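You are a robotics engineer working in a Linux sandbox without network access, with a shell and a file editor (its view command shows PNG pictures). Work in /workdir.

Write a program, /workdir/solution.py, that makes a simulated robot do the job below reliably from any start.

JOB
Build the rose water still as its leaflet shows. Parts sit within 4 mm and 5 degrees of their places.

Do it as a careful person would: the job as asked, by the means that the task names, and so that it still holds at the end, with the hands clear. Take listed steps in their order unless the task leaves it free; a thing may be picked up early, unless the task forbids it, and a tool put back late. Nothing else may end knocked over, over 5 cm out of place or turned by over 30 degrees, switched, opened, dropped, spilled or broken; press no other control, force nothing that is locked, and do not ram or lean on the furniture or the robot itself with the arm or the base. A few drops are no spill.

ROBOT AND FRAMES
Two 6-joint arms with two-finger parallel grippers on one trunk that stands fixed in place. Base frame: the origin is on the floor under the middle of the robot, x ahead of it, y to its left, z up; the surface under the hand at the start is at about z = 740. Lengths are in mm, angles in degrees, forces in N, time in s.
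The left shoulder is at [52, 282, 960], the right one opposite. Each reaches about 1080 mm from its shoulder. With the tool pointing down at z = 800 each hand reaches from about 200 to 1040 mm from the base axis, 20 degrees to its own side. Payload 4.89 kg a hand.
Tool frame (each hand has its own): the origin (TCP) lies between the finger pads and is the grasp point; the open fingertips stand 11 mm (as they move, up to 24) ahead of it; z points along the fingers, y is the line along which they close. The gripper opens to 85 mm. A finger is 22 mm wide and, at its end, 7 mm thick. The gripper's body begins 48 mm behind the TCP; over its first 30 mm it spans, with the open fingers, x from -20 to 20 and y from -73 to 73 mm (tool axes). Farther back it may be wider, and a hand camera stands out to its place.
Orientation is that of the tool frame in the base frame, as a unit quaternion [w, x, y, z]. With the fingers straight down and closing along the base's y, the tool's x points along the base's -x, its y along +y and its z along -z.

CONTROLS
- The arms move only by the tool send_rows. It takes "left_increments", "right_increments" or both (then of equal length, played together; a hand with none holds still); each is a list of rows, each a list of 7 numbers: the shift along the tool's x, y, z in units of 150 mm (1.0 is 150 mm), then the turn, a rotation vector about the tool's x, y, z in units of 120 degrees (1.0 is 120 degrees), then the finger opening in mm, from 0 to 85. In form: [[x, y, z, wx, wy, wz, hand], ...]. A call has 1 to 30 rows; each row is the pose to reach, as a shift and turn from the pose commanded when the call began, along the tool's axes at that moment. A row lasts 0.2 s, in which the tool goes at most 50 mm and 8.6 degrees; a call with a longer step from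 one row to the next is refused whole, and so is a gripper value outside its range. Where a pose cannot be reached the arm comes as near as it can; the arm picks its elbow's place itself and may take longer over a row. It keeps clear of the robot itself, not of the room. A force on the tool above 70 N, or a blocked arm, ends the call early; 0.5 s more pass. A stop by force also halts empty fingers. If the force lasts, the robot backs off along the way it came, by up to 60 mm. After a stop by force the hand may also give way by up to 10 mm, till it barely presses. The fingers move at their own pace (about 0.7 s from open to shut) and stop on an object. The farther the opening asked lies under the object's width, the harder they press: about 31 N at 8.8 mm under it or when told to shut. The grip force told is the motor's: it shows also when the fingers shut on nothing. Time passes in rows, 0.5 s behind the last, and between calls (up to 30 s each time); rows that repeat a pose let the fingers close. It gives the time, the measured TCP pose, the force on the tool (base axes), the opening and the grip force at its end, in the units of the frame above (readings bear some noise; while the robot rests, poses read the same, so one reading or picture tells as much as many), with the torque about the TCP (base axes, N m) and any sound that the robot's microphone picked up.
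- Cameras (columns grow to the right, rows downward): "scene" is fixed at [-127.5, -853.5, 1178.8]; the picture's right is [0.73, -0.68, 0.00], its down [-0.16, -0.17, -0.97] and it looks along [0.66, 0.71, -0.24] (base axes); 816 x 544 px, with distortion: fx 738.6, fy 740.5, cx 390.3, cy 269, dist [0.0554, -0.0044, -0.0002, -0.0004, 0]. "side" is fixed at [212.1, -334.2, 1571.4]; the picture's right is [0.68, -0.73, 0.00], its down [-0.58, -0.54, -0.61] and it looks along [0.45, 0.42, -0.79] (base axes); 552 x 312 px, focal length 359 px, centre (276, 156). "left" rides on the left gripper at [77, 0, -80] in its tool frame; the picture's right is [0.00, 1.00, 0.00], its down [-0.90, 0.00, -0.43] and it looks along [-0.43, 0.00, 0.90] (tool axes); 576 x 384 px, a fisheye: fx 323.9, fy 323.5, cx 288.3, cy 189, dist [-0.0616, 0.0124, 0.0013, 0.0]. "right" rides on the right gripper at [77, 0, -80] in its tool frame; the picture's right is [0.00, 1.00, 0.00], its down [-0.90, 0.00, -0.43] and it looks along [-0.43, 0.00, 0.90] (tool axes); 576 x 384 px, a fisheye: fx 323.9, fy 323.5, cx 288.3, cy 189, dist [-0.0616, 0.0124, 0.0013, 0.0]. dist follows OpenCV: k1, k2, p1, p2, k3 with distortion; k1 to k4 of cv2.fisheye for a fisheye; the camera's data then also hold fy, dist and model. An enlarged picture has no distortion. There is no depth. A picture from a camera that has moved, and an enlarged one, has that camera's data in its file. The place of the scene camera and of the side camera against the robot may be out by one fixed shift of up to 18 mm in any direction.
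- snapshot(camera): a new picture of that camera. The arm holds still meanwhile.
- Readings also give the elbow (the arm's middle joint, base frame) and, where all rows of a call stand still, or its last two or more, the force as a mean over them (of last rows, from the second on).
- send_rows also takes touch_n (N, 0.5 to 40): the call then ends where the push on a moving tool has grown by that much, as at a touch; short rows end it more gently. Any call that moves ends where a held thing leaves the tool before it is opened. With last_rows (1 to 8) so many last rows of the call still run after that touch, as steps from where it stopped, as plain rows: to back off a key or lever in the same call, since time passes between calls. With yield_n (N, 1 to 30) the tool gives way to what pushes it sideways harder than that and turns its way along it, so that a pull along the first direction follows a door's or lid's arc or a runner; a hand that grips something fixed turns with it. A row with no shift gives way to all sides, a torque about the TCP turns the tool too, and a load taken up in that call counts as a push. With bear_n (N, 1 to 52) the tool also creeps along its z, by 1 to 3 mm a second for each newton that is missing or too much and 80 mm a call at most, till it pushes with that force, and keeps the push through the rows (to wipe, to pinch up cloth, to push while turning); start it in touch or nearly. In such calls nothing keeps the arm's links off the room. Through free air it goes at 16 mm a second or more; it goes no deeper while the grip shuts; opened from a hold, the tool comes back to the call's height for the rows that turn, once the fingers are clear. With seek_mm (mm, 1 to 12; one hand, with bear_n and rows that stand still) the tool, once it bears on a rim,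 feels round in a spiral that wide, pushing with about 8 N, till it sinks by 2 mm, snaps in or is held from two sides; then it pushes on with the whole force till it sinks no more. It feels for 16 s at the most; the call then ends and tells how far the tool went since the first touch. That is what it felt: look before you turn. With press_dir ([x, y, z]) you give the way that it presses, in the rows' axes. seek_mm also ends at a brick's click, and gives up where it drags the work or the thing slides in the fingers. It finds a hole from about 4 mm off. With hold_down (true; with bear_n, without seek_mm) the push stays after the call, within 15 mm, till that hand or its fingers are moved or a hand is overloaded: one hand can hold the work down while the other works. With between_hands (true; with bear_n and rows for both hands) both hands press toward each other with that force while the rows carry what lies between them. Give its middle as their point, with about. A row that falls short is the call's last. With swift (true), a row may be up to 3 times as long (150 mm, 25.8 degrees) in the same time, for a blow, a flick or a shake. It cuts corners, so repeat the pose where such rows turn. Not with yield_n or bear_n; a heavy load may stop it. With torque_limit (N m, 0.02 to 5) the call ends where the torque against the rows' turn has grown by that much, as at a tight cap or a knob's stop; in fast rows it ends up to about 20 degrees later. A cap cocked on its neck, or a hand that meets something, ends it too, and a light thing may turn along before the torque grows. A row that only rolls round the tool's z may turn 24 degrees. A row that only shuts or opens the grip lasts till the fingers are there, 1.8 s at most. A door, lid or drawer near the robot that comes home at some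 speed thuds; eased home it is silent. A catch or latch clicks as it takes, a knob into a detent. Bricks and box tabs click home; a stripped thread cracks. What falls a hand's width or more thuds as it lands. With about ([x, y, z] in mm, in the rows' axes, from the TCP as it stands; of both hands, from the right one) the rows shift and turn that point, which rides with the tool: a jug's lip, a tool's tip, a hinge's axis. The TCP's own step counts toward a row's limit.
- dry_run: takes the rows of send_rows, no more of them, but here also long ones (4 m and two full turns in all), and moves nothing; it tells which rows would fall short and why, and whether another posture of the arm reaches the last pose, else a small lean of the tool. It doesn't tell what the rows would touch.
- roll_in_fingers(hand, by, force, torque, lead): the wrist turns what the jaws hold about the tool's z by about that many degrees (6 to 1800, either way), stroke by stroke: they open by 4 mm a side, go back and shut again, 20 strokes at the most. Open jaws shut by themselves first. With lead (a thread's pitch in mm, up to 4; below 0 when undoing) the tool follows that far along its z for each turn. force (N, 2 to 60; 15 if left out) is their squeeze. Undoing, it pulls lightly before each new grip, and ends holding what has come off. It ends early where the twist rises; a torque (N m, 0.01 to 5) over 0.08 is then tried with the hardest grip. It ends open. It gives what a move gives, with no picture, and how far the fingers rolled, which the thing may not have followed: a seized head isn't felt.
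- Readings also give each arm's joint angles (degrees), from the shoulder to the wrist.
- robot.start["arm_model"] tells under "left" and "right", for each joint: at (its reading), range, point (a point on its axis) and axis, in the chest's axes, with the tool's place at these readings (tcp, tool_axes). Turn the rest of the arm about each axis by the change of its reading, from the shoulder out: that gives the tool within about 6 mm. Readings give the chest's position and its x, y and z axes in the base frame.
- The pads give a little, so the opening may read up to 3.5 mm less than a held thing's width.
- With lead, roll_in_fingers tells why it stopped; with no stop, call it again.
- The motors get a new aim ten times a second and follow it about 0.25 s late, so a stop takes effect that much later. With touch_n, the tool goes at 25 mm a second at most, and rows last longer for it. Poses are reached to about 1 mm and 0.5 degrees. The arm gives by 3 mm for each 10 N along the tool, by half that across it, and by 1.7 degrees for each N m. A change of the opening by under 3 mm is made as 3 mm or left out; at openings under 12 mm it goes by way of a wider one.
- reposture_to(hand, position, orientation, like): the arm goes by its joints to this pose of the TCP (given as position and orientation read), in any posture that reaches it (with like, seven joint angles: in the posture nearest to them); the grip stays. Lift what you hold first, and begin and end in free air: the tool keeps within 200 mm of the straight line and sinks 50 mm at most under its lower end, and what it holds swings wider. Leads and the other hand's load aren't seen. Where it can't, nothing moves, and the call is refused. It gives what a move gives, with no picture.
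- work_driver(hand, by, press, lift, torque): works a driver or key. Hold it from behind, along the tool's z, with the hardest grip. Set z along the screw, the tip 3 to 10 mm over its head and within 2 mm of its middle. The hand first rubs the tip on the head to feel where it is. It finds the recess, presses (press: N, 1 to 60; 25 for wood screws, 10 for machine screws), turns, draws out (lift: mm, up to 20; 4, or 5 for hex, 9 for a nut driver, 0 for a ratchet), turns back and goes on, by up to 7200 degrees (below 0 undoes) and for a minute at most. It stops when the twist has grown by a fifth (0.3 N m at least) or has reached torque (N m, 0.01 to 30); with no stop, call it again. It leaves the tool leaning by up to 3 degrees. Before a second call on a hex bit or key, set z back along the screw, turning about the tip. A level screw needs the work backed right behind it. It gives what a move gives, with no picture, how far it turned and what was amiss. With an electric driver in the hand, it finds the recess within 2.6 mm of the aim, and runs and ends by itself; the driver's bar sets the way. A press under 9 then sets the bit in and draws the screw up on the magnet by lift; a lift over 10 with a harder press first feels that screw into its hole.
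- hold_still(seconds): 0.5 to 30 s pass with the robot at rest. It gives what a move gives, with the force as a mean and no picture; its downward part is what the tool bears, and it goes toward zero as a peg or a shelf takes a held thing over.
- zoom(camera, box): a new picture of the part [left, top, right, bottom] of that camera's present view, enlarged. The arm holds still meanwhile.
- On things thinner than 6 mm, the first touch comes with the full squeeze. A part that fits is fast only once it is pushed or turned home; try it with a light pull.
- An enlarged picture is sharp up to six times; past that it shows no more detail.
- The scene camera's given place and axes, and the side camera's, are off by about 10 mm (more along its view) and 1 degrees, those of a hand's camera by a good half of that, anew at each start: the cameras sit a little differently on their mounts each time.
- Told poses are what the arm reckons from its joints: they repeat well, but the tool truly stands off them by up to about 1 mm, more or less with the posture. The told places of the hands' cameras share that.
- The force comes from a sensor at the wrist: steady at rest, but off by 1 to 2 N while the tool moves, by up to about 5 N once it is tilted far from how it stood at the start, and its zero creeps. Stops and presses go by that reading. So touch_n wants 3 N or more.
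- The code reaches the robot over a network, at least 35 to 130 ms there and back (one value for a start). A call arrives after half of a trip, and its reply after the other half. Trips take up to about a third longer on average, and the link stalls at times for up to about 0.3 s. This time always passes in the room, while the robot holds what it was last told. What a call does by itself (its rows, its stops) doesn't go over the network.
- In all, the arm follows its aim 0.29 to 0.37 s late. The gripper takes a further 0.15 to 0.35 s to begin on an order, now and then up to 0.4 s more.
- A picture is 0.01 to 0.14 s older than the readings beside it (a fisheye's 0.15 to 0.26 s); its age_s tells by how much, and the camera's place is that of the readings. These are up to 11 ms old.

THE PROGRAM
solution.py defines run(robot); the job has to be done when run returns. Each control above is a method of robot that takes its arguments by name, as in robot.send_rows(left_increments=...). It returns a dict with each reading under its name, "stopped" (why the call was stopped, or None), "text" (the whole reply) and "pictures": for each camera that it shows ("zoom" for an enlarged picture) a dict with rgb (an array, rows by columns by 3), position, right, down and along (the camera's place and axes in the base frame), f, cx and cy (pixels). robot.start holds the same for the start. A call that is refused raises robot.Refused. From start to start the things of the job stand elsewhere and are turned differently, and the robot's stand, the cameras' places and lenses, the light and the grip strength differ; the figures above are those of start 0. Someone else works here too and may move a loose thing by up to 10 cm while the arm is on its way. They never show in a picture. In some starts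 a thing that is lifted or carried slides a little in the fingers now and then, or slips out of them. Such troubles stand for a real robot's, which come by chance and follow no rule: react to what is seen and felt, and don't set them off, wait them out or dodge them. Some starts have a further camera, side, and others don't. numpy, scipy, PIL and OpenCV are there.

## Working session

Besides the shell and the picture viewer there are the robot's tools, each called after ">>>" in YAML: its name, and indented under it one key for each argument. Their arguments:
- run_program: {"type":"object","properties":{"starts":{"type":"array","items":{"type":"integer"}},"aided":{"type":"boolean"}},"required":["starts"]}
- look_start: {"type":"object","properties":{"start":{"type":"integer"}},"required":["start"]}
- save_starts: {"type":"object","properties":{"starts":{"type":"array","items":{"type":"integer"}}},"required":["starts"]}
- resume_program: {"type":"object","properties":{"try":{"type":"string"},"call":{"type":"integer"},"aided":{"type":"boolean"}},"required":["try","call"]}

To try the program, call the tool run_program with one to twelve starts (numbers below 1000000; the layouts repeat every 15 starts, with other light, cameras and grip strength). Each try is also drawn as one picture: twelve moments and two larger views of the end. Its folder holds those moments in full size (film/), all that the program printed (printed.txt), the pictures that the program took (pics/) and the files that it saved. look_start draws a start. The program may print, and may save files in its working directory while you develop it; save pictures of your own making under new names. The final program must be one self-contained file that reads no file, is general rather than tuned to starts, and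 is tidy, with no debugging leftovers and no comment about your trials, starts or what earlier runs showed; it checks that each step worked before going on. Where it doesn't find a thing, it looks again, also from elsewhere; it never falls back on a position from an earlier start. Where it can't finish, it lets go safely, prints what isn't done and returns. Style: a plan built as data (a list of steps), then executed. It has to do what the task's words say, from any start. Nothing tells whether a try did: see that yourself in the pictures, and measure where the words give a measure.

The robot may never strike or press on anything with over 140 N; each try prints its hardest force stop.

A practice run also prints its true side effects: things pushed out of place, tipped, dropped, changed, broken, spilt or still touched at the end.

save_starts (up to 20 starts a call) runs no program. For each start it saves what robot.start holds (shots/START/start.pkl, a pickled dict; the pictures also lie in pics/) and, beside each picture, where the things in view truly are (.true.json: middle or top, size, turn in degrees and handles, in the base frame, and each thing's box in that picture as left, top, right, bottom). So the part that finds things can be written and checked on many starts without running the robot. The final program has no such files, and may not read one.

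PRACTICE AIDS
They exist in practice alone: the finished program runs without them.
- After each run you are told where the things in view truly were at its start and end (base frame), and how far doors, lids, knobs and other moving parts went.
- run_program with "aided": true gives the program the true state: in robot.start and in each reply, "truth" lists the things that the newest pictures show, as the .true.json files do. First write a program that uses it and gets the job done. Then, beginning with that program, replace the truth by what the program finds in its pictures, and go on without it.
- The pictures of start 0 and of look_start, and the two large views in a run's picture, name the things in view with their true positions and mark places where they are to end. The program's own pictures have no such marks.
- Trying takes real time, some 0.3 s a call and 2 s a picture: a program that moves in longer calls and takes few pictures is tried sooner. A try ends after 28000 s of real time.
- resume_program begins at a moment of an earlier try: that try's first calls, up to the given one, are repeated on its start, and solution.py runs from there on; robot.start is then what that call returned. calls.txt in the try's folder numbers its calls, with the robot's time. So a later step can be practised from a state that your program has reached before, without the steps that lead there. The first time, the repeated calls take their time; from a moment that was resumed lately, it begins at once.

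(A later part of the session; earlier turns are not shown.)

```bash
cd /workdir && cat src/f_view.py
```

```text
# ---------------------------------------------------------------------------------------------------- pictures

def sample(image, at):
    """The image's values at pixel positions (an array of rows by columns by 2)."""
    return cv2.remap(image, at.astype(np.float32), None, cv2.INTER_LINEAR, borderMode=cv2.BORDER_REPLICATE)


class Camera:
    """The geometry of a hand camera's picture, with the hand as it stood and what it held."""

    def __init__(self, picture, arm, load=None):
        self.arm, self.load, self.tool, self.fingers = arm, load, arm.tool, gripper(round(arm.width, 1))
        self.size = np.array(np.shape(picture["rgb"])[1::-1])
        axes = np.column_stack([picture["right"], picture["down"], picture["along"]])
        self.told = pose(picture["position"], Rotation.from_matrix(axes).as_matrix())
        self.focal = np.array([picture["f"], picture.get("fy", picture["f"])])
        self.fisheye = picture["dist"] if picture.get("model") == "fisheye" else None
        self.centre = np.array([picture["cx"], picture["cy"]]) - 0.5

    def at(self, tool):
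        """This camera with the hand, as it is now, at another pose."""
        other = copy.copy(self)
        other.told, other.tool = tool @ inverse(self.tool) @ self.told, tool
        other.load, other.fingers = self.arm.load, gripper(round(self.arm.width, 1))
        return other

    @property
    def own(self):
        held = [(SHAPES[self.load.name], self.tool @ self.load.frame)] if self.load else []
        return [(self.fingers, self.tool), *held]

    @property
    def frame(self):
        return self.told @ self.arm.mount

    @property
    def eye(self):
        return self.frame[:3, 3]

    def project(self, points):
        local = carry(inverse(self.frame), points)
        flat = local[..., :2] / np.maximum(local[..., 2:], 1.0)
        if self.fisheye is not None:
            radius = np.maximum(np.linalg.norm(flat, axis=-1, keepdims=True), 1e-9)
            angle = np.arctan(radius)
            flat = flat / radius * angle * np.polyval([*self.fisheye[::-1], 1], angle ** 2)
        return np.where(local[..., 2:] > 1, flat * self.focal + self.centre, -1000)

    def holds(self, at, border=3):
        return np.all((at > border) & (at < self.size - 1 - border), axis=-1)

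    def sees(self, points, blockers):
        """Which points lie in the picture with neither the hand nor a (shape, frame) in front of them."""
        seen = self.holds(self.project(points))
        for shape, frame in [*self.own, *blockers]:
            if seen.any():
                back = inverse(frame)
                seen[seen] = ~shape.hides(carry(back, points[seen]), carry(back, [self.eye])[0])
        return seen

    def outline(self, shape, frame, others):
        """Points and tangents of the edges of a shape that show in this view."""
        points, tangents, normals = shape.edges(carry(inverse(frame), [self.eye])[0])
        seen = self.sees(carry(frame, points + 0.4 * normals), [(shape, frame), *others])
        return carry(frame, points[seen]), tangents[seen] @ frame[:3, :3].T


class View(Camera):
    """A picture and the slopes of its brightness."""

    def __init__(self, picture, arm, load=None):
        super().__init__(picture, arm, load)
        self.rgb = np.asarray(picture["rgb"])
        self.light = cv2.GaussianBlur(self.rgb.astype(np.float32), (0, 0), 0.8)
        level = cv2.GaussianBlur(self.light.mean(axis=2), (0, 0), 8)[..., None] + 30
        self.slopes = [cv2.Scharr(self.light, -1, dx, 1 - dx, scale=1 / 32) / level for dx in (1, 0)]
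        self.steepness = np.sqrt(np.sum(self.slopes[0] ** 2 + self.slopes[1] ** 2, axis=2))
        self.grain = float(np.percentile(self.steepness, 35))


Trace = namedtuple("Trace", "points gain noise offsets weights")


def trace(view, shape, frame, others, reach):
    """For each point of a shape's outline: the picture's edges within a reach (mm) across it, and by how many pixels
    the point moves across for each mm along the base's axes."""
    points, tangents = view.outline(shape, frame, others)
    if not len(points):
        return Trace(points, points, np.zeros(0), np.zeros((0, 6)), np.zeros((0, 6)))
    at = view.project(points)
    moves = np.stack([view.project(points + 0.1 * axis) - at for axis in np.eye(3)], axis=2) / 0.1
    along = unit(np.einsum("nij,nj->ni", moves, tangents))
    across = along[:, ::-1] * [1, -1]
    gain = np.einsum("ni,nij->nj", across, moves)
    scale = np.linalg.norm(gain, axis=1)
    span = int(reach * np.median(scale)) + 4
    steps = np.arange(-span, span + 1)
    slopes = np.stack([sample(slope, at[:, None] + steps[:, None] * across[:, None]) for slope in view.slopes], axis=-1)
    steep, askew = (np.linalg.norm(np.einsum("nscj,nj->nsc", slopes, way), axis=2) for way in (across, along))
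    before, here, after = steep[:, :-2], steep[:, 1:-1], steep[:, 2:]
    peak = (here > before) & (here >= after) & (askew[:, 1:-1] < 0.55 * here)
    strength = np.maximum(here - 2 * view.grain, 0) * peak
    weights = strength / (strength + 0.018)
    offsets = steps[1:-1] + peak * 0.5 * (before - after) / np.minimum(before - 2 * here + after, -1e-9)
    best = np.argsort(-weights * (1.5 - np.abs(offsets) / span), axis=1)[:, :6]
    return Trace(points, gain, np.hypot(0.6, 0.2 * scale), *(np.take_along_axis(a, best, 1) for a in (offsets, weights)))


def joined(traces):
    return Trace(*map(np.concatenate, zip(*traces)))


def leverage(found, pivot):
    """How many pixels each traced point moves for a shift (mm) and a turn (degrees) in the pivot's axes."""
    twist = np.cross(found.points - pivot[:3, 3], found.gain) * np.radians(1)
    return np.hstack([found.gain @ pivot[:3, :3], twist @ pivot[:3, :3]])


def nudge(step, pivot=np.eye(4)):
    return pivot @ pose(step[:3], turn(step[3:])) @ inverse(pivot)


def closeness(found, moved, slack):
    """How well each of the picture's edges agrees with its point once that has moved by so many pixels."""
    width = np.hypot(found.noise, slack * np.linalg.norm(found.gain, axis=1))[:, None]
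    return found.weights * np.exp(-0.5 * ((found.offsets - moved[..., None]) / width) ** 2)


def settle(found, lever, spread, gone, step, slacks):
    """Refines a step so that the outline lies on the picture's edges, mindful of the spread that was expected and of
    the way already gone."""
    for slack in np.repeat(slacks, 3):
        near = closeness(found, lever @ step, slack)
        share = near / (near.sum(axis=1, keepdims=True) + 0.08)
        trust = 0.1 / (found.noise ** 2 + (slack * np.linalg.norm(found.gain, axis=1)) ** 2)
        normal = lever.T @ (lever * (trust * share.sum(axis=1))[:, None]) + np.diag(1 / spread ** 2)
        step = np.linalg.solve(normal, lever.T @ (trust * np.sum(share * found.offsets, axis=1)) - gone / spread ** 2)
    return step


def align(measure, spread, sway, search=True):
    """Finds the step, of about the given spread, that lays outlines on the pictures' edges. measure(step, reach) gives
    the trace and its leverage; sway is how far the outlines may be off (mm). Also tells how well the edges support them."""
    spread = np.maximum(spread, 1e-3)
    gone = np.zeros(len(spread))
    for share in (1, 0.3, 0):
        found, lever = measure(gone, 1 + 2.2 * share * sway)
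        if len(lever) < 12:
            return 0 * gone, 0.0, len(lever)
        step, slack = 0 * gone, 0.2 * share * sway
        if search and share:
            few = np.linspace(0, len(lever) - 1, min(len(lever), 160)).astype(int)
            tries = SCATTER[:int(share * 4 * 6 ** min(np.sum(spread > 0.7), 3.3))] * spread * share
            scores = closeness(Trace(*(part[few] for part in found)), tries @ lever[few].T, slack).max(axis=2).mean(axis=1)
            step = tries[np.argmax(scores - 0.004 * np.sum(((gone + tries) / spread) ** 2, axis=1))]
        step = settle(found, lever, spread, gone, step, [slack, slack / 2])
        gone = gone + step
    return gone, closeness(found, lever @ step, 0.1).max(axis=1).mean(), len(lever)


Fit = namedtuple("Fit", "frame support count")
SCATTER = np.vstack([np.zeros(6), np.random.default_rng(0).normal(size=(1500, 6))])


def fit(shape, frame, views, others, spread, pivot=None, riders=()):
    """Lays a shape, and the (shape, frame) things that ride on it, on the edges in the views. It may move by about the
    spread: three shifts and three turns in the pivot's axes, by default the base's through the shape's middle."""
    pivot = pose(carry(frame, [shape.middle])[0]) if pivot is None else pivot

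    def measure(step, reach):
        things = [(thing, nudge(step, pivot) @ at) for thing, at in [(shape, frame), *riders]]
        found = joined([trace(view, *thing, [*things[:i], *things[i + 1:], *others], reach)
                        for view in views for i, thing in enumerate(things)])
        return found, leverage(found, nudge(step, pivot) @ pivot)

    sway = np.hypot(max(spread[:3]), np.radians(max(spread[3:])) * shape.radius)
    step, support, count = align(measure, spread, sway)
    return Fit(nudge(step, pivot) @ frame, support, count)


def best_fit(shape, frame, views, others, spreads, pivot=None, riders=()):
    """The fit with the least of some growing spreads, unless a greater one suits the edges clearly better."""
    fits = [fit(shape, frame, views, others, spread, pivot, riders) for spread in spreads]
    return fits[np.argmax([found.support - 0.03 * i for i, found in enumerate(fits)])]


def calibrate_on_pads(arm, views):
    """Finds where the camera sits on the hand from where it shows the finger pads."""
    def measure(step, reach):
        arm.mount = nudge(step)
        traces = [trace(view, view.fingers, view.tool, [], reach) for view in views]
        return joined(traces), np.vstack([-leverage(found, view.frame) for found, view in zip(traces, views)])

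    arm.mount = nudge(align(measure, (5, 5, 5, 0.1, 0.1, 0.1), 5)[0])


def calibrate_on_things(arms, views, placed):
    """Refines the cameras' mounts and the frames of (shape, frame) things on the table together, and gives by how much
    the table is higher than was thought."""
    mounts = [arm.mount for arm in arms]
    first = 6 * len(arms) + 1

    def moved(step):
        for i, (arm, mount) in enumerate(zip(arms, mounts)):
            arm.mount = mount @ nudge(step[6 * i:6 * i + 6])
        return [(shape, nudge([x, y, step[first - 1], 0, 0, yaw], pose(frame[:3, 3])) @ frame)
                for (shape, frame), (x, y, yaw) in zip(placed, step[first:].reshape(-1, 3))]

    def measure(step, reach):
        now, traces, levers = moved(step), [], []
        for view in views:
            for i, (shape, frame) in enumerate(now + [(view.fingers, view.tool)]):
                found = trace(view, shape, frame, now[:i] + now[i + 1:], reach)
                lever, camera = np.zeros((len(found.points), len(step))), 6 * arms.index(view.arm)
                lever[:, camera:camera + 6] = -leverage(found, view.frame)
                if i < len(now):
                    own = leverage(found, pose(frame[:3, 3]))
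                    lever[:, first - 1], lever[:, first + 3 * i:first + 3 * i + 3] = own[:, 2], own[:, [0, 1, 5]]
                traces.append(found)
                levers.append(lever)
        return joined(traces), np.vstack(levers)

    step = align(measure, [3, 3, 3, 1, 1, 1] * len(arms) + [2] + [4, 4, 3] * len(placed), 5, search=False)[0]
    return moved(step), step[first - 1]
```

```bash
cd /workdir && cat src/g_find.py
```

```text
# ---------------------------------------------------------------------------------------------------- finding things

TABLE = 740.0
AREA = (300.0, -650.0), (1250.0, 750.0)
PITCH = 5.0

# Hue, its tolerance and the least saturation of the coloured materials, against the table's grey.
HUES = {"copper": (324, 14, 0.3), "brass": (283, 16, 0.3), "wood": (306, 8, 0.22), "pink": (18, 18, 0.25),
        "teal": (178, 45, 0.1)}


def ramp(value, low, high):
    return np.clip((value - low) / (high - low), 0, 1)


def looks_like(view):
    """For each pixel of a wide view and each material: how well the pixel suits it, from 0 to 1."""
    light = np.log(view.light + 8)
    spots = np.stack(np.meshgrid(*np.linspace(*AREA, 50).T, TABLE), axis=-1).reshape(-1, 3)
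    spots = spots[view.sees(spots, [])]
    light -= np.median(sample(light, view.project(spots)[None])[0] if len(spots) > 20 else light.reshape(-1, 3), axis=0)
    red, blue, bright = light[..., 0] - light[..., 1], light[..., 2] - light[..., 1], light.mean(axis=2)
    hue, saturation = np.degrees(np.arctan2(blue, red)), np.hypot(red, blue)
    suits = {name: ramp(np.abs((hue - middle + 180) % 360 - 180), 1.5 * width, 0.7 * width) *
             ramp(saturation, 0.5 * least, 1.2 * least) for name, (middle, width, least) in HUES.items()}
    grey, edgy = ramp(saturation, 0.35, 0.18), ramp(view.steepness - 2.5 * view.grain, 0.008, 0.06)
    suits["wood"] *= ramp(saturation, 0.8, 0.6)
    suits["dark"] = grey * ramp(bright, -0.4, -0.75)
    plain = 1 - cv2.dilate(cv2.morphologyEx(np.maximum(1 - grey, ramp(bright, -0.6, -0.8)), cv2.MORPH_OPEN, np.ones((7, 7))),
                           np.ones((11, 11)))
    suits["steel"] = suits["glass"] = ramp(cv2.GaussianBlur(edgy * plain, (0, 0), 1.5), 0.05, 0.6)
    suits["paper"] = np.clip((cv2.GaussianBlur(bright, (0, 0), 3) - cv2.GaussianBlur(bright, (0, 0), 10)) / 0.08, -1, 1)
    return np.dstack([suits[name] for name in MATERIALS]).astype(np.float32)


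def uncovered(view, placed):
    """A mask of the pixels that show neither the hand nor one of the (shape, frame) things."""
    mask = np.ones(view.size[::-1], np.float32)
    for shape, frame in [*view.own, *placed]:
        for hull in shape.hulls:
            at = view.project(carry(frame, hull))
            if view.holds(at).any():
                cv2.fillConvexPoly(mask, cv2.convexHull(at[at[:, 0] > -1000].astype(np.int32)), 0)
    return cv2.erode(mask, np.ones((7, 7)), borderValue=0)


def scattered(points, count):
    """The indices of some of the points that lie far from each other."""
    chosen, gap = [], np.full(len(points), np.inf)
    for _ in range(count):
        chosen.append(np.argmax(gap))
        gap = np.minimum(gap, np.linalg.norm(points - points[chosen[-1]], axis=1))
    return np.array(chosen)


class Evidence:
    """What several wide views agree on: for level planes over the table, how well each spot suits each material."""

    def __init__(self, views, placed, table, area=AREA):
        self.views, self.placed, self.table = views, placed, table
        self.masks = [uncovered(view, placed) for view in views]
        self.suits = [looks_like(view) for view in views]
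        self.spots = np.stack(np.meshgrid(*[np.arange(low, high, PITCH) for low, high in zip(*area)]), axis=-1)
        self.planes = {}

    def plane(self, height):
        """The summed suitability of each material and the number of views that see each spot."""
        if height not in self.planes:
            points = np.insert(self.spots, 2, self.table + height, axis=2).astype(np.float32)
            total, count = 0, 0
            for view, mask, suits in zip(self.views, self.masks, self.suits):
                at = view.project(points)
                seen = sample(mask, at)
                total, count = total + sample(suits, at) * seen[..., None], count + seen
            self.planes[height] = np.abs(np.moveaxis(total, 2, 0)).astype(np.float32), count
        return self.planes[height]

    def response(self, points, materials, layer, unseen):
        """For each spot: the mean suitability at the points when they are moved there."""
        total, (rows, columns) = 0, self.spots.shape[:2]
        for (x, y, z), material in zip(points, materials):
            suits, count = self.plane(max(round(z / layer), 1) * layer)
            move = np.array([[1, 0, -round(x / PITCH)], [0, 1, -round(y / PITCH)]], np.float32)
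            total = total + cv2.warpAffine((suits[material] + 0.7 * unseen) / (count + 0.7), move, (columns, rows), flags=cv2.INTER_NEAREST)
        return total / len(points)

    def guesses(self, shape, rest, yaws, count):
        """The frames in which a shape, resting in the given way, suits the evidence best."""
        random, coarse = np.random.default_rng(0), 2 if shape.radius > 200 else 1
        covered = shape.hides(shape.points + 0.5 * shape.normals, carry(inverse(rest), [1e4 * UP])[0])
        tops = np.flatnonzero((shape.normals @ rest[2, :3] > 0.3) & ~covered)
        middle = carry(rest, shape.points[tops]).mean(axis=0) * [1, 1, 0]
        on = carry(rest, shape.points[tops]) - middle
        off = random.choice(on, 2000) + 13 * coarse * random.choice(around(1, 1, 32), 2000)
        off = off[cKDTree(on[:, :2]).query(off[:, :2])[0] > 9 * coarse]
        some, off = scattered(on, 24 * coarse ** 2), off[scattered(off, 20 * coarse)]
        main = [np.bincount(shape.materials[tops]).argmax()] * len(off)
        scores = np.array([self.response(carry(spin(yaw), on[some]), shape.materials[tops][some], 8 * coarse, 0.0) -
                           0.7 * self.response(carry(spin(yaw), off), main, 8 * coarse, 0.7) for yaw in yaws])
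        peaks = np.argwhere((scores > 0.05) & (scores == ndimage.maximum_filter(scores, (3, 5, 5), mode="wrap")))
        frames = []
        for k, row, column in peaks[np.argsort(-scores[tuple(peaks.T)])][:200]:
            frame = pose([*self.spots[row, column], self.table]) @ spin(yaws[k]) @ pose(-middle) @ rest
            alike = sum(np.linalg.norm(np.diff(carry(np.array([frame, other]), [shape.middle]), axis=0)) < 40 for other in frames)
            if len(frames) < count and alike < 4:
                frames.append(frame)
        return frames

    def agreement(self, shape, frame):
        """How well the colours suit a shape where the views show it."""
        pick = np.linspace(0, len(shape.points) - 1, 120).astype(int)
        points, values = carry(frame, shape.points[pick] + 0.5 * shape.normals[pick]), []
        for view, suits in self.nearest(frame, 4):
            seen = view.sees(points, [(shape, frame), *self.placed])
            if seen.any():
                values.extend(sample(suits, view.project(points[seen])[None])[0][np.arange(seen.sum()), shape.materials[pick][seen]])
        return np.mean(np.abs(values)) if values else 0.0

    def nearest(self, frame, count):
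        """The nearest views that have the frame's origin in the picture, each with its materials."""
        showing = [pair for pair in zip(self.views, self.suits) if pair[0].sees(frame[None, :3, 3], [])[0]]
        return sorted(showing, key=lambda pair: np.linalg.norm(pair[0].eye - frame[:3, 3]))[:count]


def overlap(first, second):
    """The share of one (shape, frame) thing's surface that lies within the other's solids."""
    points, inside = carry(inverse(second[1]) @ first[1], first[0].points[::5]), False
    for solid, hull in zip(second[0].solids, second[0].hulls):
        local, corners = carry(inverse(solid.frame), points), carry(inverse(solid.frame), hull)
        inside = inside | np.all((local > corners.min(axis=0) - 1) & (local < corners.max(axis=0) + 1), axis=1)
    return np.mean(inside)


def clash(first, second):
    return max(overlap(first, second), overlap(second, first)) > 0.35


def loose_spread(name, frame, shift, angle):
    """How a thing that rests on the table may be off: the turn of a round one that stands does not count."""
    stands = SYMMETRY.get(name) is ROUND and abs(frame[2, 2]) > 0.99
    return shift, shift, 0, 0, 0, 0 if stands else angle


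class Scene:
    """What is known of the table: where the things are, which parts are fitted, and what else stands about."""

    def __init__(self):
        self.table = TABLE
        self.frames, self.last_seen = {}, {}
        self.fitted = []
        self.clutter = np.zeros((0, 3))

    def placed(self, *without):
        return [(SHAPES[name], frame) for name, frame in self.frames.items() if name not in without]

    def missing(self):
        return [name for name in LAID_OUT if name not in self.frames]

    def goal(self, step):
        """The frame that the step's part has when it is fitted."""
        own = np.array([joint.point for joint in step.joints], float)
        seats = np.array([carry(self.frames[joint.seat], [joint.seat_point])[0] for joint in step.joints])
        yaws = [np.degrees(np.arctan2(*(ends[-1] - ends[0])[1::-1])) for ends in (seats, own)]
        return pose(seats.mean(axis=0)) @ spin(yaws[0] - yaws[1]) @ pose(-own.mean(axis=0))

    def riders(self):
        return [(SHAPES[name], self.frames[name]) for name in self.fitted]

    def move_still(self, base):
        """Moves the base to a frame, and the fitted parts with it."""
        change = base @ inverse(self.frames["base"])
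        self.frames.update({name: change @ self.frames[name] for name in ["base", *self.fitted]})

    def forget(self, name):
        self.last_seen[name] = self.frames.pop(name)

    def review(self, views):
        """Forgets the loose parts that the views do not show where they were."""
        evidence = Evidence(views, [], self.table)
        for name in [name for name in GRIPS if name in self.frames and name not in self.fitted]:
            shape, frame = SHAPES[name], self.frames[name]
            near = [view for view, _ in evidence.nearest(frame, 4)]
            if len(near) > 2:
                found = fit(shape, frame, near, self.placed(name), loose_spread(name, frame, 2, 2))
                if found.support * min(evidence.agreement(shape, found.frame) / 0.65, 1) < 0.2:
                    self.forget(name)

    def complete(self, views):
        """Looks for what is missing, and for what else stands on the table."""
        evidence = Evidence(views, self.placed(), self.table)
        held = [view.load.name for view in views if view.load]
        self.search(evidence, [name for name in self.missing() if name not in held], 0.2, fallen=bool(self.last_seen))
        self.add_stands(evidence)
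        self.map_clutter(views)

    def search(self, evidence, names, least, fallen=False):
        """Looks for things and takes the most convincing finds that do not stand in each other's way."""
        finds = []
        for name in names:
            shape = SHAPES[name]
            for rest in [LAID_OUT[name]] + (FALLEN.get(name, []) if fallen else []):
                for guess in evidence.guesses(shape, rest.frame, rest.yaws, 10):
                    views = [view for view, _ in evidence.nearest(guess, 4)]
                    if len(views) > 1 and not any(clash((shape, guess), thing) for thing in self.placed()):
                        spread = loose_spread(name, guess, 3 + shape.radius / 35, 0.45 * np.ptp(rest.yaws[:2]))
                        found = fit(shape, guess, views, self.placed(), spread)
                        finds.append((found.support * min(evidence.agreement(shape, found.frame) / 0.65, 1), name, found.frame))
        for quality, name, frame in sorted(finds, key=lambda find: -find[0]):
            if quality > least and name not in self.frames:
                if not any(clash((SHAPES[name], frame), thing) for thing in self.placed()):
                    self.frames[name] = frame
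                    self.note(name, quality, finds)

    def note(self, name, quality, finds):
        pass

    def calibrate(self, arms, views):
        names = [name for name in self.frames if name not in ("leaflet", *STANDS)]
        placed, rise = calibrate_on_things(arms, views, [(SHAPES[name], self.frames[name]) for name in names])
        self.table += rise
        self.frames = {name: shifted(frame, rise * UP) for name, frame in self.frames.items()}
        self.frames.update({name: frame for name, (_, frame) in zip(names, placed)})

    def add_stands(self, evidence):
        """Adds the blocks and the rest, which lie under the parts that are laid out on them."""
        for name, (part, seat, yaws) in STANDS.items():
            if part in self.frames and name not in self.frames:
                views = [view for view, _ in evidence.nearest(self.frames[part], 4)]
                guesses = self.frames[part] @ spin(np.array(yaws)) @ pose(-np.array(seat))
                finds = [fit(SHAPES[name], guess, views, self.placed(), (1, 1, 0, 0, 0, 6 * (len(yaws) > 1))) for guess in guesses]
                self.frames[name] = max(finds, key=lambda found: found.support).frame

    def map_clutter(self, views):
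        """Notes where the views agree that something stands on the table that is none of the known things."""
        evidence, points = Evidence(views, self.placed(), self.table), []
        known = cKDTree(np.vstack([carry(frame, shape.points) for shape, frame in self.placed()])[:, :2])
        solid = known.query(evidence.spots, distance_upper_bound=40)[0] > 30
        for height in range(16, 90, 12):
            suits, count = evidence.plane(height)
            solid &= (count > 1.5) & (suits[:MATERIALS.index("glass")].sum(axis=0) > 0.7 * count)
            solid = ndimage.binary_opening(solid, np.ones((2, 2)))
            points.append(np.insert(evidence.spots[solid], 2, self.table + height, axis=1))
        self.clutter = np.vstack(points)
```

```bash
cd /workdir && cat src/h_plan.py
```

```text
# ---------------------------------------------------------------------------------------------------- planning

HOVERS = np.array([100.0, 75.0, 50.0])
BEST_ROOM = 25.0


def downward(x, y, z, yaw=0, lean=0):
    """A tool pose with the fingers down, leaning away from the camera's side."""
    return pose((x, y, z), turn(yaw * UP) @ turn([0, 180 - lean, 0]))


def backed(tool, distance):
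    return tool @ pose(np.multiply.outer(distance, -UP))


Load = namedtuple("Load", "name frame")


class Space:
    """Measures how much room an arm has among the things on the table."""

    def __init__(self, scene, *without):
        self.table, self.placed = scene.table, scene.placed(*without)
        self.tree = cKDTree(np.vstack([carry(frame, shape.points) for shape, frame in self.placed] + [scene.clutter, -UP]))

    def room_of(self, centres, radii):
        """The least gap between a set of balls and the things or the table, for each of a stack of such sets."""
        radii = np.broadcast_to(radii, centres.shape[:-1])
        gaps = centres[..., 2] - self.table - radii
        for size in (radii < 10), (radii >= 10):
            near = size & (centres[..., 2] - radii < self.tree.maxes[2] + BEST_ROOM)
            if near.any():
                far = self.tree.query(centres[near], distance_upper_bound=radii[near].max() + BEST_ROOM)[0]
                gaps[near] = np.minimum(gaps[near], far - radii[near])
        return np.minimum(gaps.min(axis=-1), BEST_ROOM)

    def hand_room(self, tools, opening):
        balls = hand_balls(round(opening))
        return self.room_of(carry(tools, balls[:, :3]), balls[:, 3])

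    def arm_room(self, arm, tools):
        elbow, outer, knuckle, centre = np.swapaxes(arm.linkage.solve(tools)[2], 0, 1)
        forearm = [outer + share * (elbow - outer) for share in np.linspace(0, 0.8, 7)]
        wrist = [(outer + knuckle) / 2, knuckle, (knuckle + centre) / 2]
        return self.room_of(np.stack(forearm + wrist, axis=1), 68.0)

    def load_room(self, name, frames):
        points = SHAPES[name].points
        return self.room_of(carry(frames, points[::len(points) // 400 + 1]), 0.0)

    def room(self, arm, tools, load=None):
        room = np.minimum(self.hand_room(tools, arm.opening), self.arm_room(arm, tools))
        return room if load is None else np.minimum(room, self.load_room(load.name, tools @ load.frame))

    def lift(self, name, frame):
        """How far a part has to rise from a frame to be clear of what it stands in."""
        heights = np.arange(10.0, 130.0, 4.0)
        clear = self.load_room(name, shifted(frame, heights[:, None] * UP)) > 14
        return heights[np.argmax(clear)] if clear.any() else heights[-1]

    def unseen(self, point, eyes):
        hidden = np.zeros(len(eyes), bool)
        for shape, frame in self.placed:
            hidden |= shape.hides(carry(inverse(frame), eyes), carry(inverse(frame), [point])[0])
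        return hidden

    def costs(self, arm, name, frame, grip, opening, lift):
        """What it costs to hold a part in a frame with a grip, for each turn of the part that looks the same."""
        tools = frame @ SYMMETRY[name] @ grip.tool
        ends = np.stack([tools, backed(tools, HOVERS[-1]), shifted(tools, (lift + 5) * UP), backed(tools, HOVERS[0])])
        angles, plays, _ = arm.linkage.solve(ends.reshape(-1, 4, 4))
        angles, plays = angles.reshape(4, -1, 6)[:3], plays.reshape(4, -1)
        play = plays[:3].min(axis=0)
        across = -arm.linkage.side * tools[:, 1, 3]
        able = (play > 1) & (np.ptp(angles, axis=0).max(axis=1) < 70) & (across < 330) & (tools[:, 2, 2] < 0.1)
        costs = np.full(len(tools), np.inf)
        if able.any():
            tools, path = tools[able], np.concatenate([ends[:3, able], backed(tools[able], 25)[None]]).reshape(-1, 4, 4)
            hand = self.hand_room(path, opening).reshape(4, -1).min(axis=0)
            links = self.arm_room(arm, path).reshape(4, -1).min(axis=0)
            eyes = carry(backed(tools, HOVERS[-1]), [(77, 0, -80)])[:, 0]
            costs[able] = (np.where(np.minimum(hand, links) < 1.5, np.inf, grip.cost) +
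                           3 * ramp(hand, 16, 0) ** 2 + 3 * ramp(links, BEST_ROOM, 0) + 1.5 * ramp(plays.min(axis=0)[able], 16, 0) +
                           (angle_between(tools[:, :3, 2], -UP) / 45) ** 2 + 1.5 * ramp(across[able], -100, 330) ** 2 +
                           np.abs(angles[0, able, 5]) / 400 + self.unseen(carry(tools[0], [(0, 0, 15)])[0], eyes))
        return costs

    def route(self, arm, goal, load=None):
        """Closely spaced poses that take the hand to a goal with room to spare, or None."""
        start = arm.aim
        inward = [unit((arm.linkage.root - end[:3, 3]) * [1, 1, 0]) for end in (start, goal)]
        ways = [[]]
        for height in np.arange(max(start[2, 3], goal[2, 3]), self.table + 420, 35):
            for pull in (0, 70, 160, 280):
                ways.append([shifted(end, (height - end[2, 3]) * UP + pull * back) for end, back in zip((start, goal), inward)])
                rise = [shifted(end, min(height - end[2, 3], 70) * UP) for end in (start, goal)]
                ways.append([rise[0], *ways[-1], rise[1]])
        ways.sort(key=lambda way: np.linalg.norm(np.diff([end[:3, 3] for end in [start, *way, goal]], axis=0), axis=1).sum())
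        ends = self.room(arm, np.array([start, goal]), load)
        for wanted, way, long_way in itertools.product((20, 8), ways, (False, True)):
            stops = [start, *way, goal]
            tools = np.concatenate([sweep(a, b, long_way=long_way and i == len(way) // 2)
                                    for i, (a, b) in enumerate(zip(stops, stops[1:]))])
            if arm.linkage.follows(np.concatenate([start[None], tools])):
                needed = np.minimum.reduce([np.full(len(tools), wanted)] + [
                    room - 1 + 0.2 * np.linalg.norm(tools[:, :3, 3] - end[:3, 3], axis=1) for room, end in zip(ends, (start, goal))])
                if all(np.all(self.room(arm, tools[part], load) >= needed[part]) for part in (slice(2, None, 5), slice(None))):
                    return tools
        return None


Option = namedtuple("Option", "cost arm grip turn")
Move = namedtuple("Move", "cost arm grip turn target")


def reaching(grip):
    return min(grip.width + 18, 85)


def releasing(grip):
    return min(grip.width + 11, 85)


def options(space, arms, name, frame, grips, opening):
    """For each arm and grip, the best turn in which to hold a part that is in a frame."""
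    lift, found = space.lift(name, frame), []
    for arm, grip in itertools.product(arms, grips):
        costs = space.costs(arm, name, frame, grip, opening(grip), lift)
        found.append(Option(costs.min(), arm, grip, SYMMETRY[name][np.argmin(costs)]))
    return found


def best_move(picks, places, target):
    return min((Move(pick.cost + place.cost, pick.arm, pick.grip, pick.turn, target) for pick, place in zip(picks, places)),
               key=lambda move: move.cost)


def free_spots(space, count):
    """Spots on the table, within easy reach of both arms, that are farthest from everything."""
    spots = np.stack(np.meshgrid(np.arange(450, 800, 20), np.arange(-300, 301, 20)), axis=-1).reshape(-1, 2)
    gaps = np.minimum(cKDTree(space.tree.data[:, :2]).query(spots)[0], 140) - 0.1 * np.abs(spots - (600, 0)).sum(axis=1)
    found = []
    for spot in spots[np.argsort(-gaps)]:
        if len(found) < count and all(np.linalg.norm(spot - other) > 150 for other in found):
            found.append(spot)
    return found


def resting_places(space, name):
    """Frames in which a part can be put down on the way."""
    rest = LAID_OUT[name]
    if name in (part for part, _, _ in STANDS.values()):
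        rest = FALLEN[name][0]
    middle = carry(rest.frame, [SHAPES[name].middle])[0] * [1, 1, 0]
    return [pose([*spot, space.table]) @ spin(yaw) @ pose(-middle) @ rest.frame
            for spot in free_spots(space, 2) for yaw in rest.yaws[::max(len(rest.yaws) // 6, 1)]]


def plan_move(scene, arms, name, goal):
    """The best way to take a part to its goal, or else to a place from which it can be taken there."""
    space, grips = Space(scene, name), GRIPS[name]
    picks = options(space, arms, name, scene.frames[name], grips, reaching)
    places = options(space, arms, name, goal, grips, releasing)
    best = best_move(picks, places, None)
    if best.cost > min(pick.cost for pick in picks) + min(place.cost for place in places) + 4:
        for frame in resting_places(space, name):
            between = options(space, arms, name, frame, grips, reaching)
            first = best_move(picks, between, frame)
            first = first._replace(cost=first.cost + best_move(between, places, None).cost + 3)
            best = min(best, first, key=lambda move: move.cost)
    return best
```

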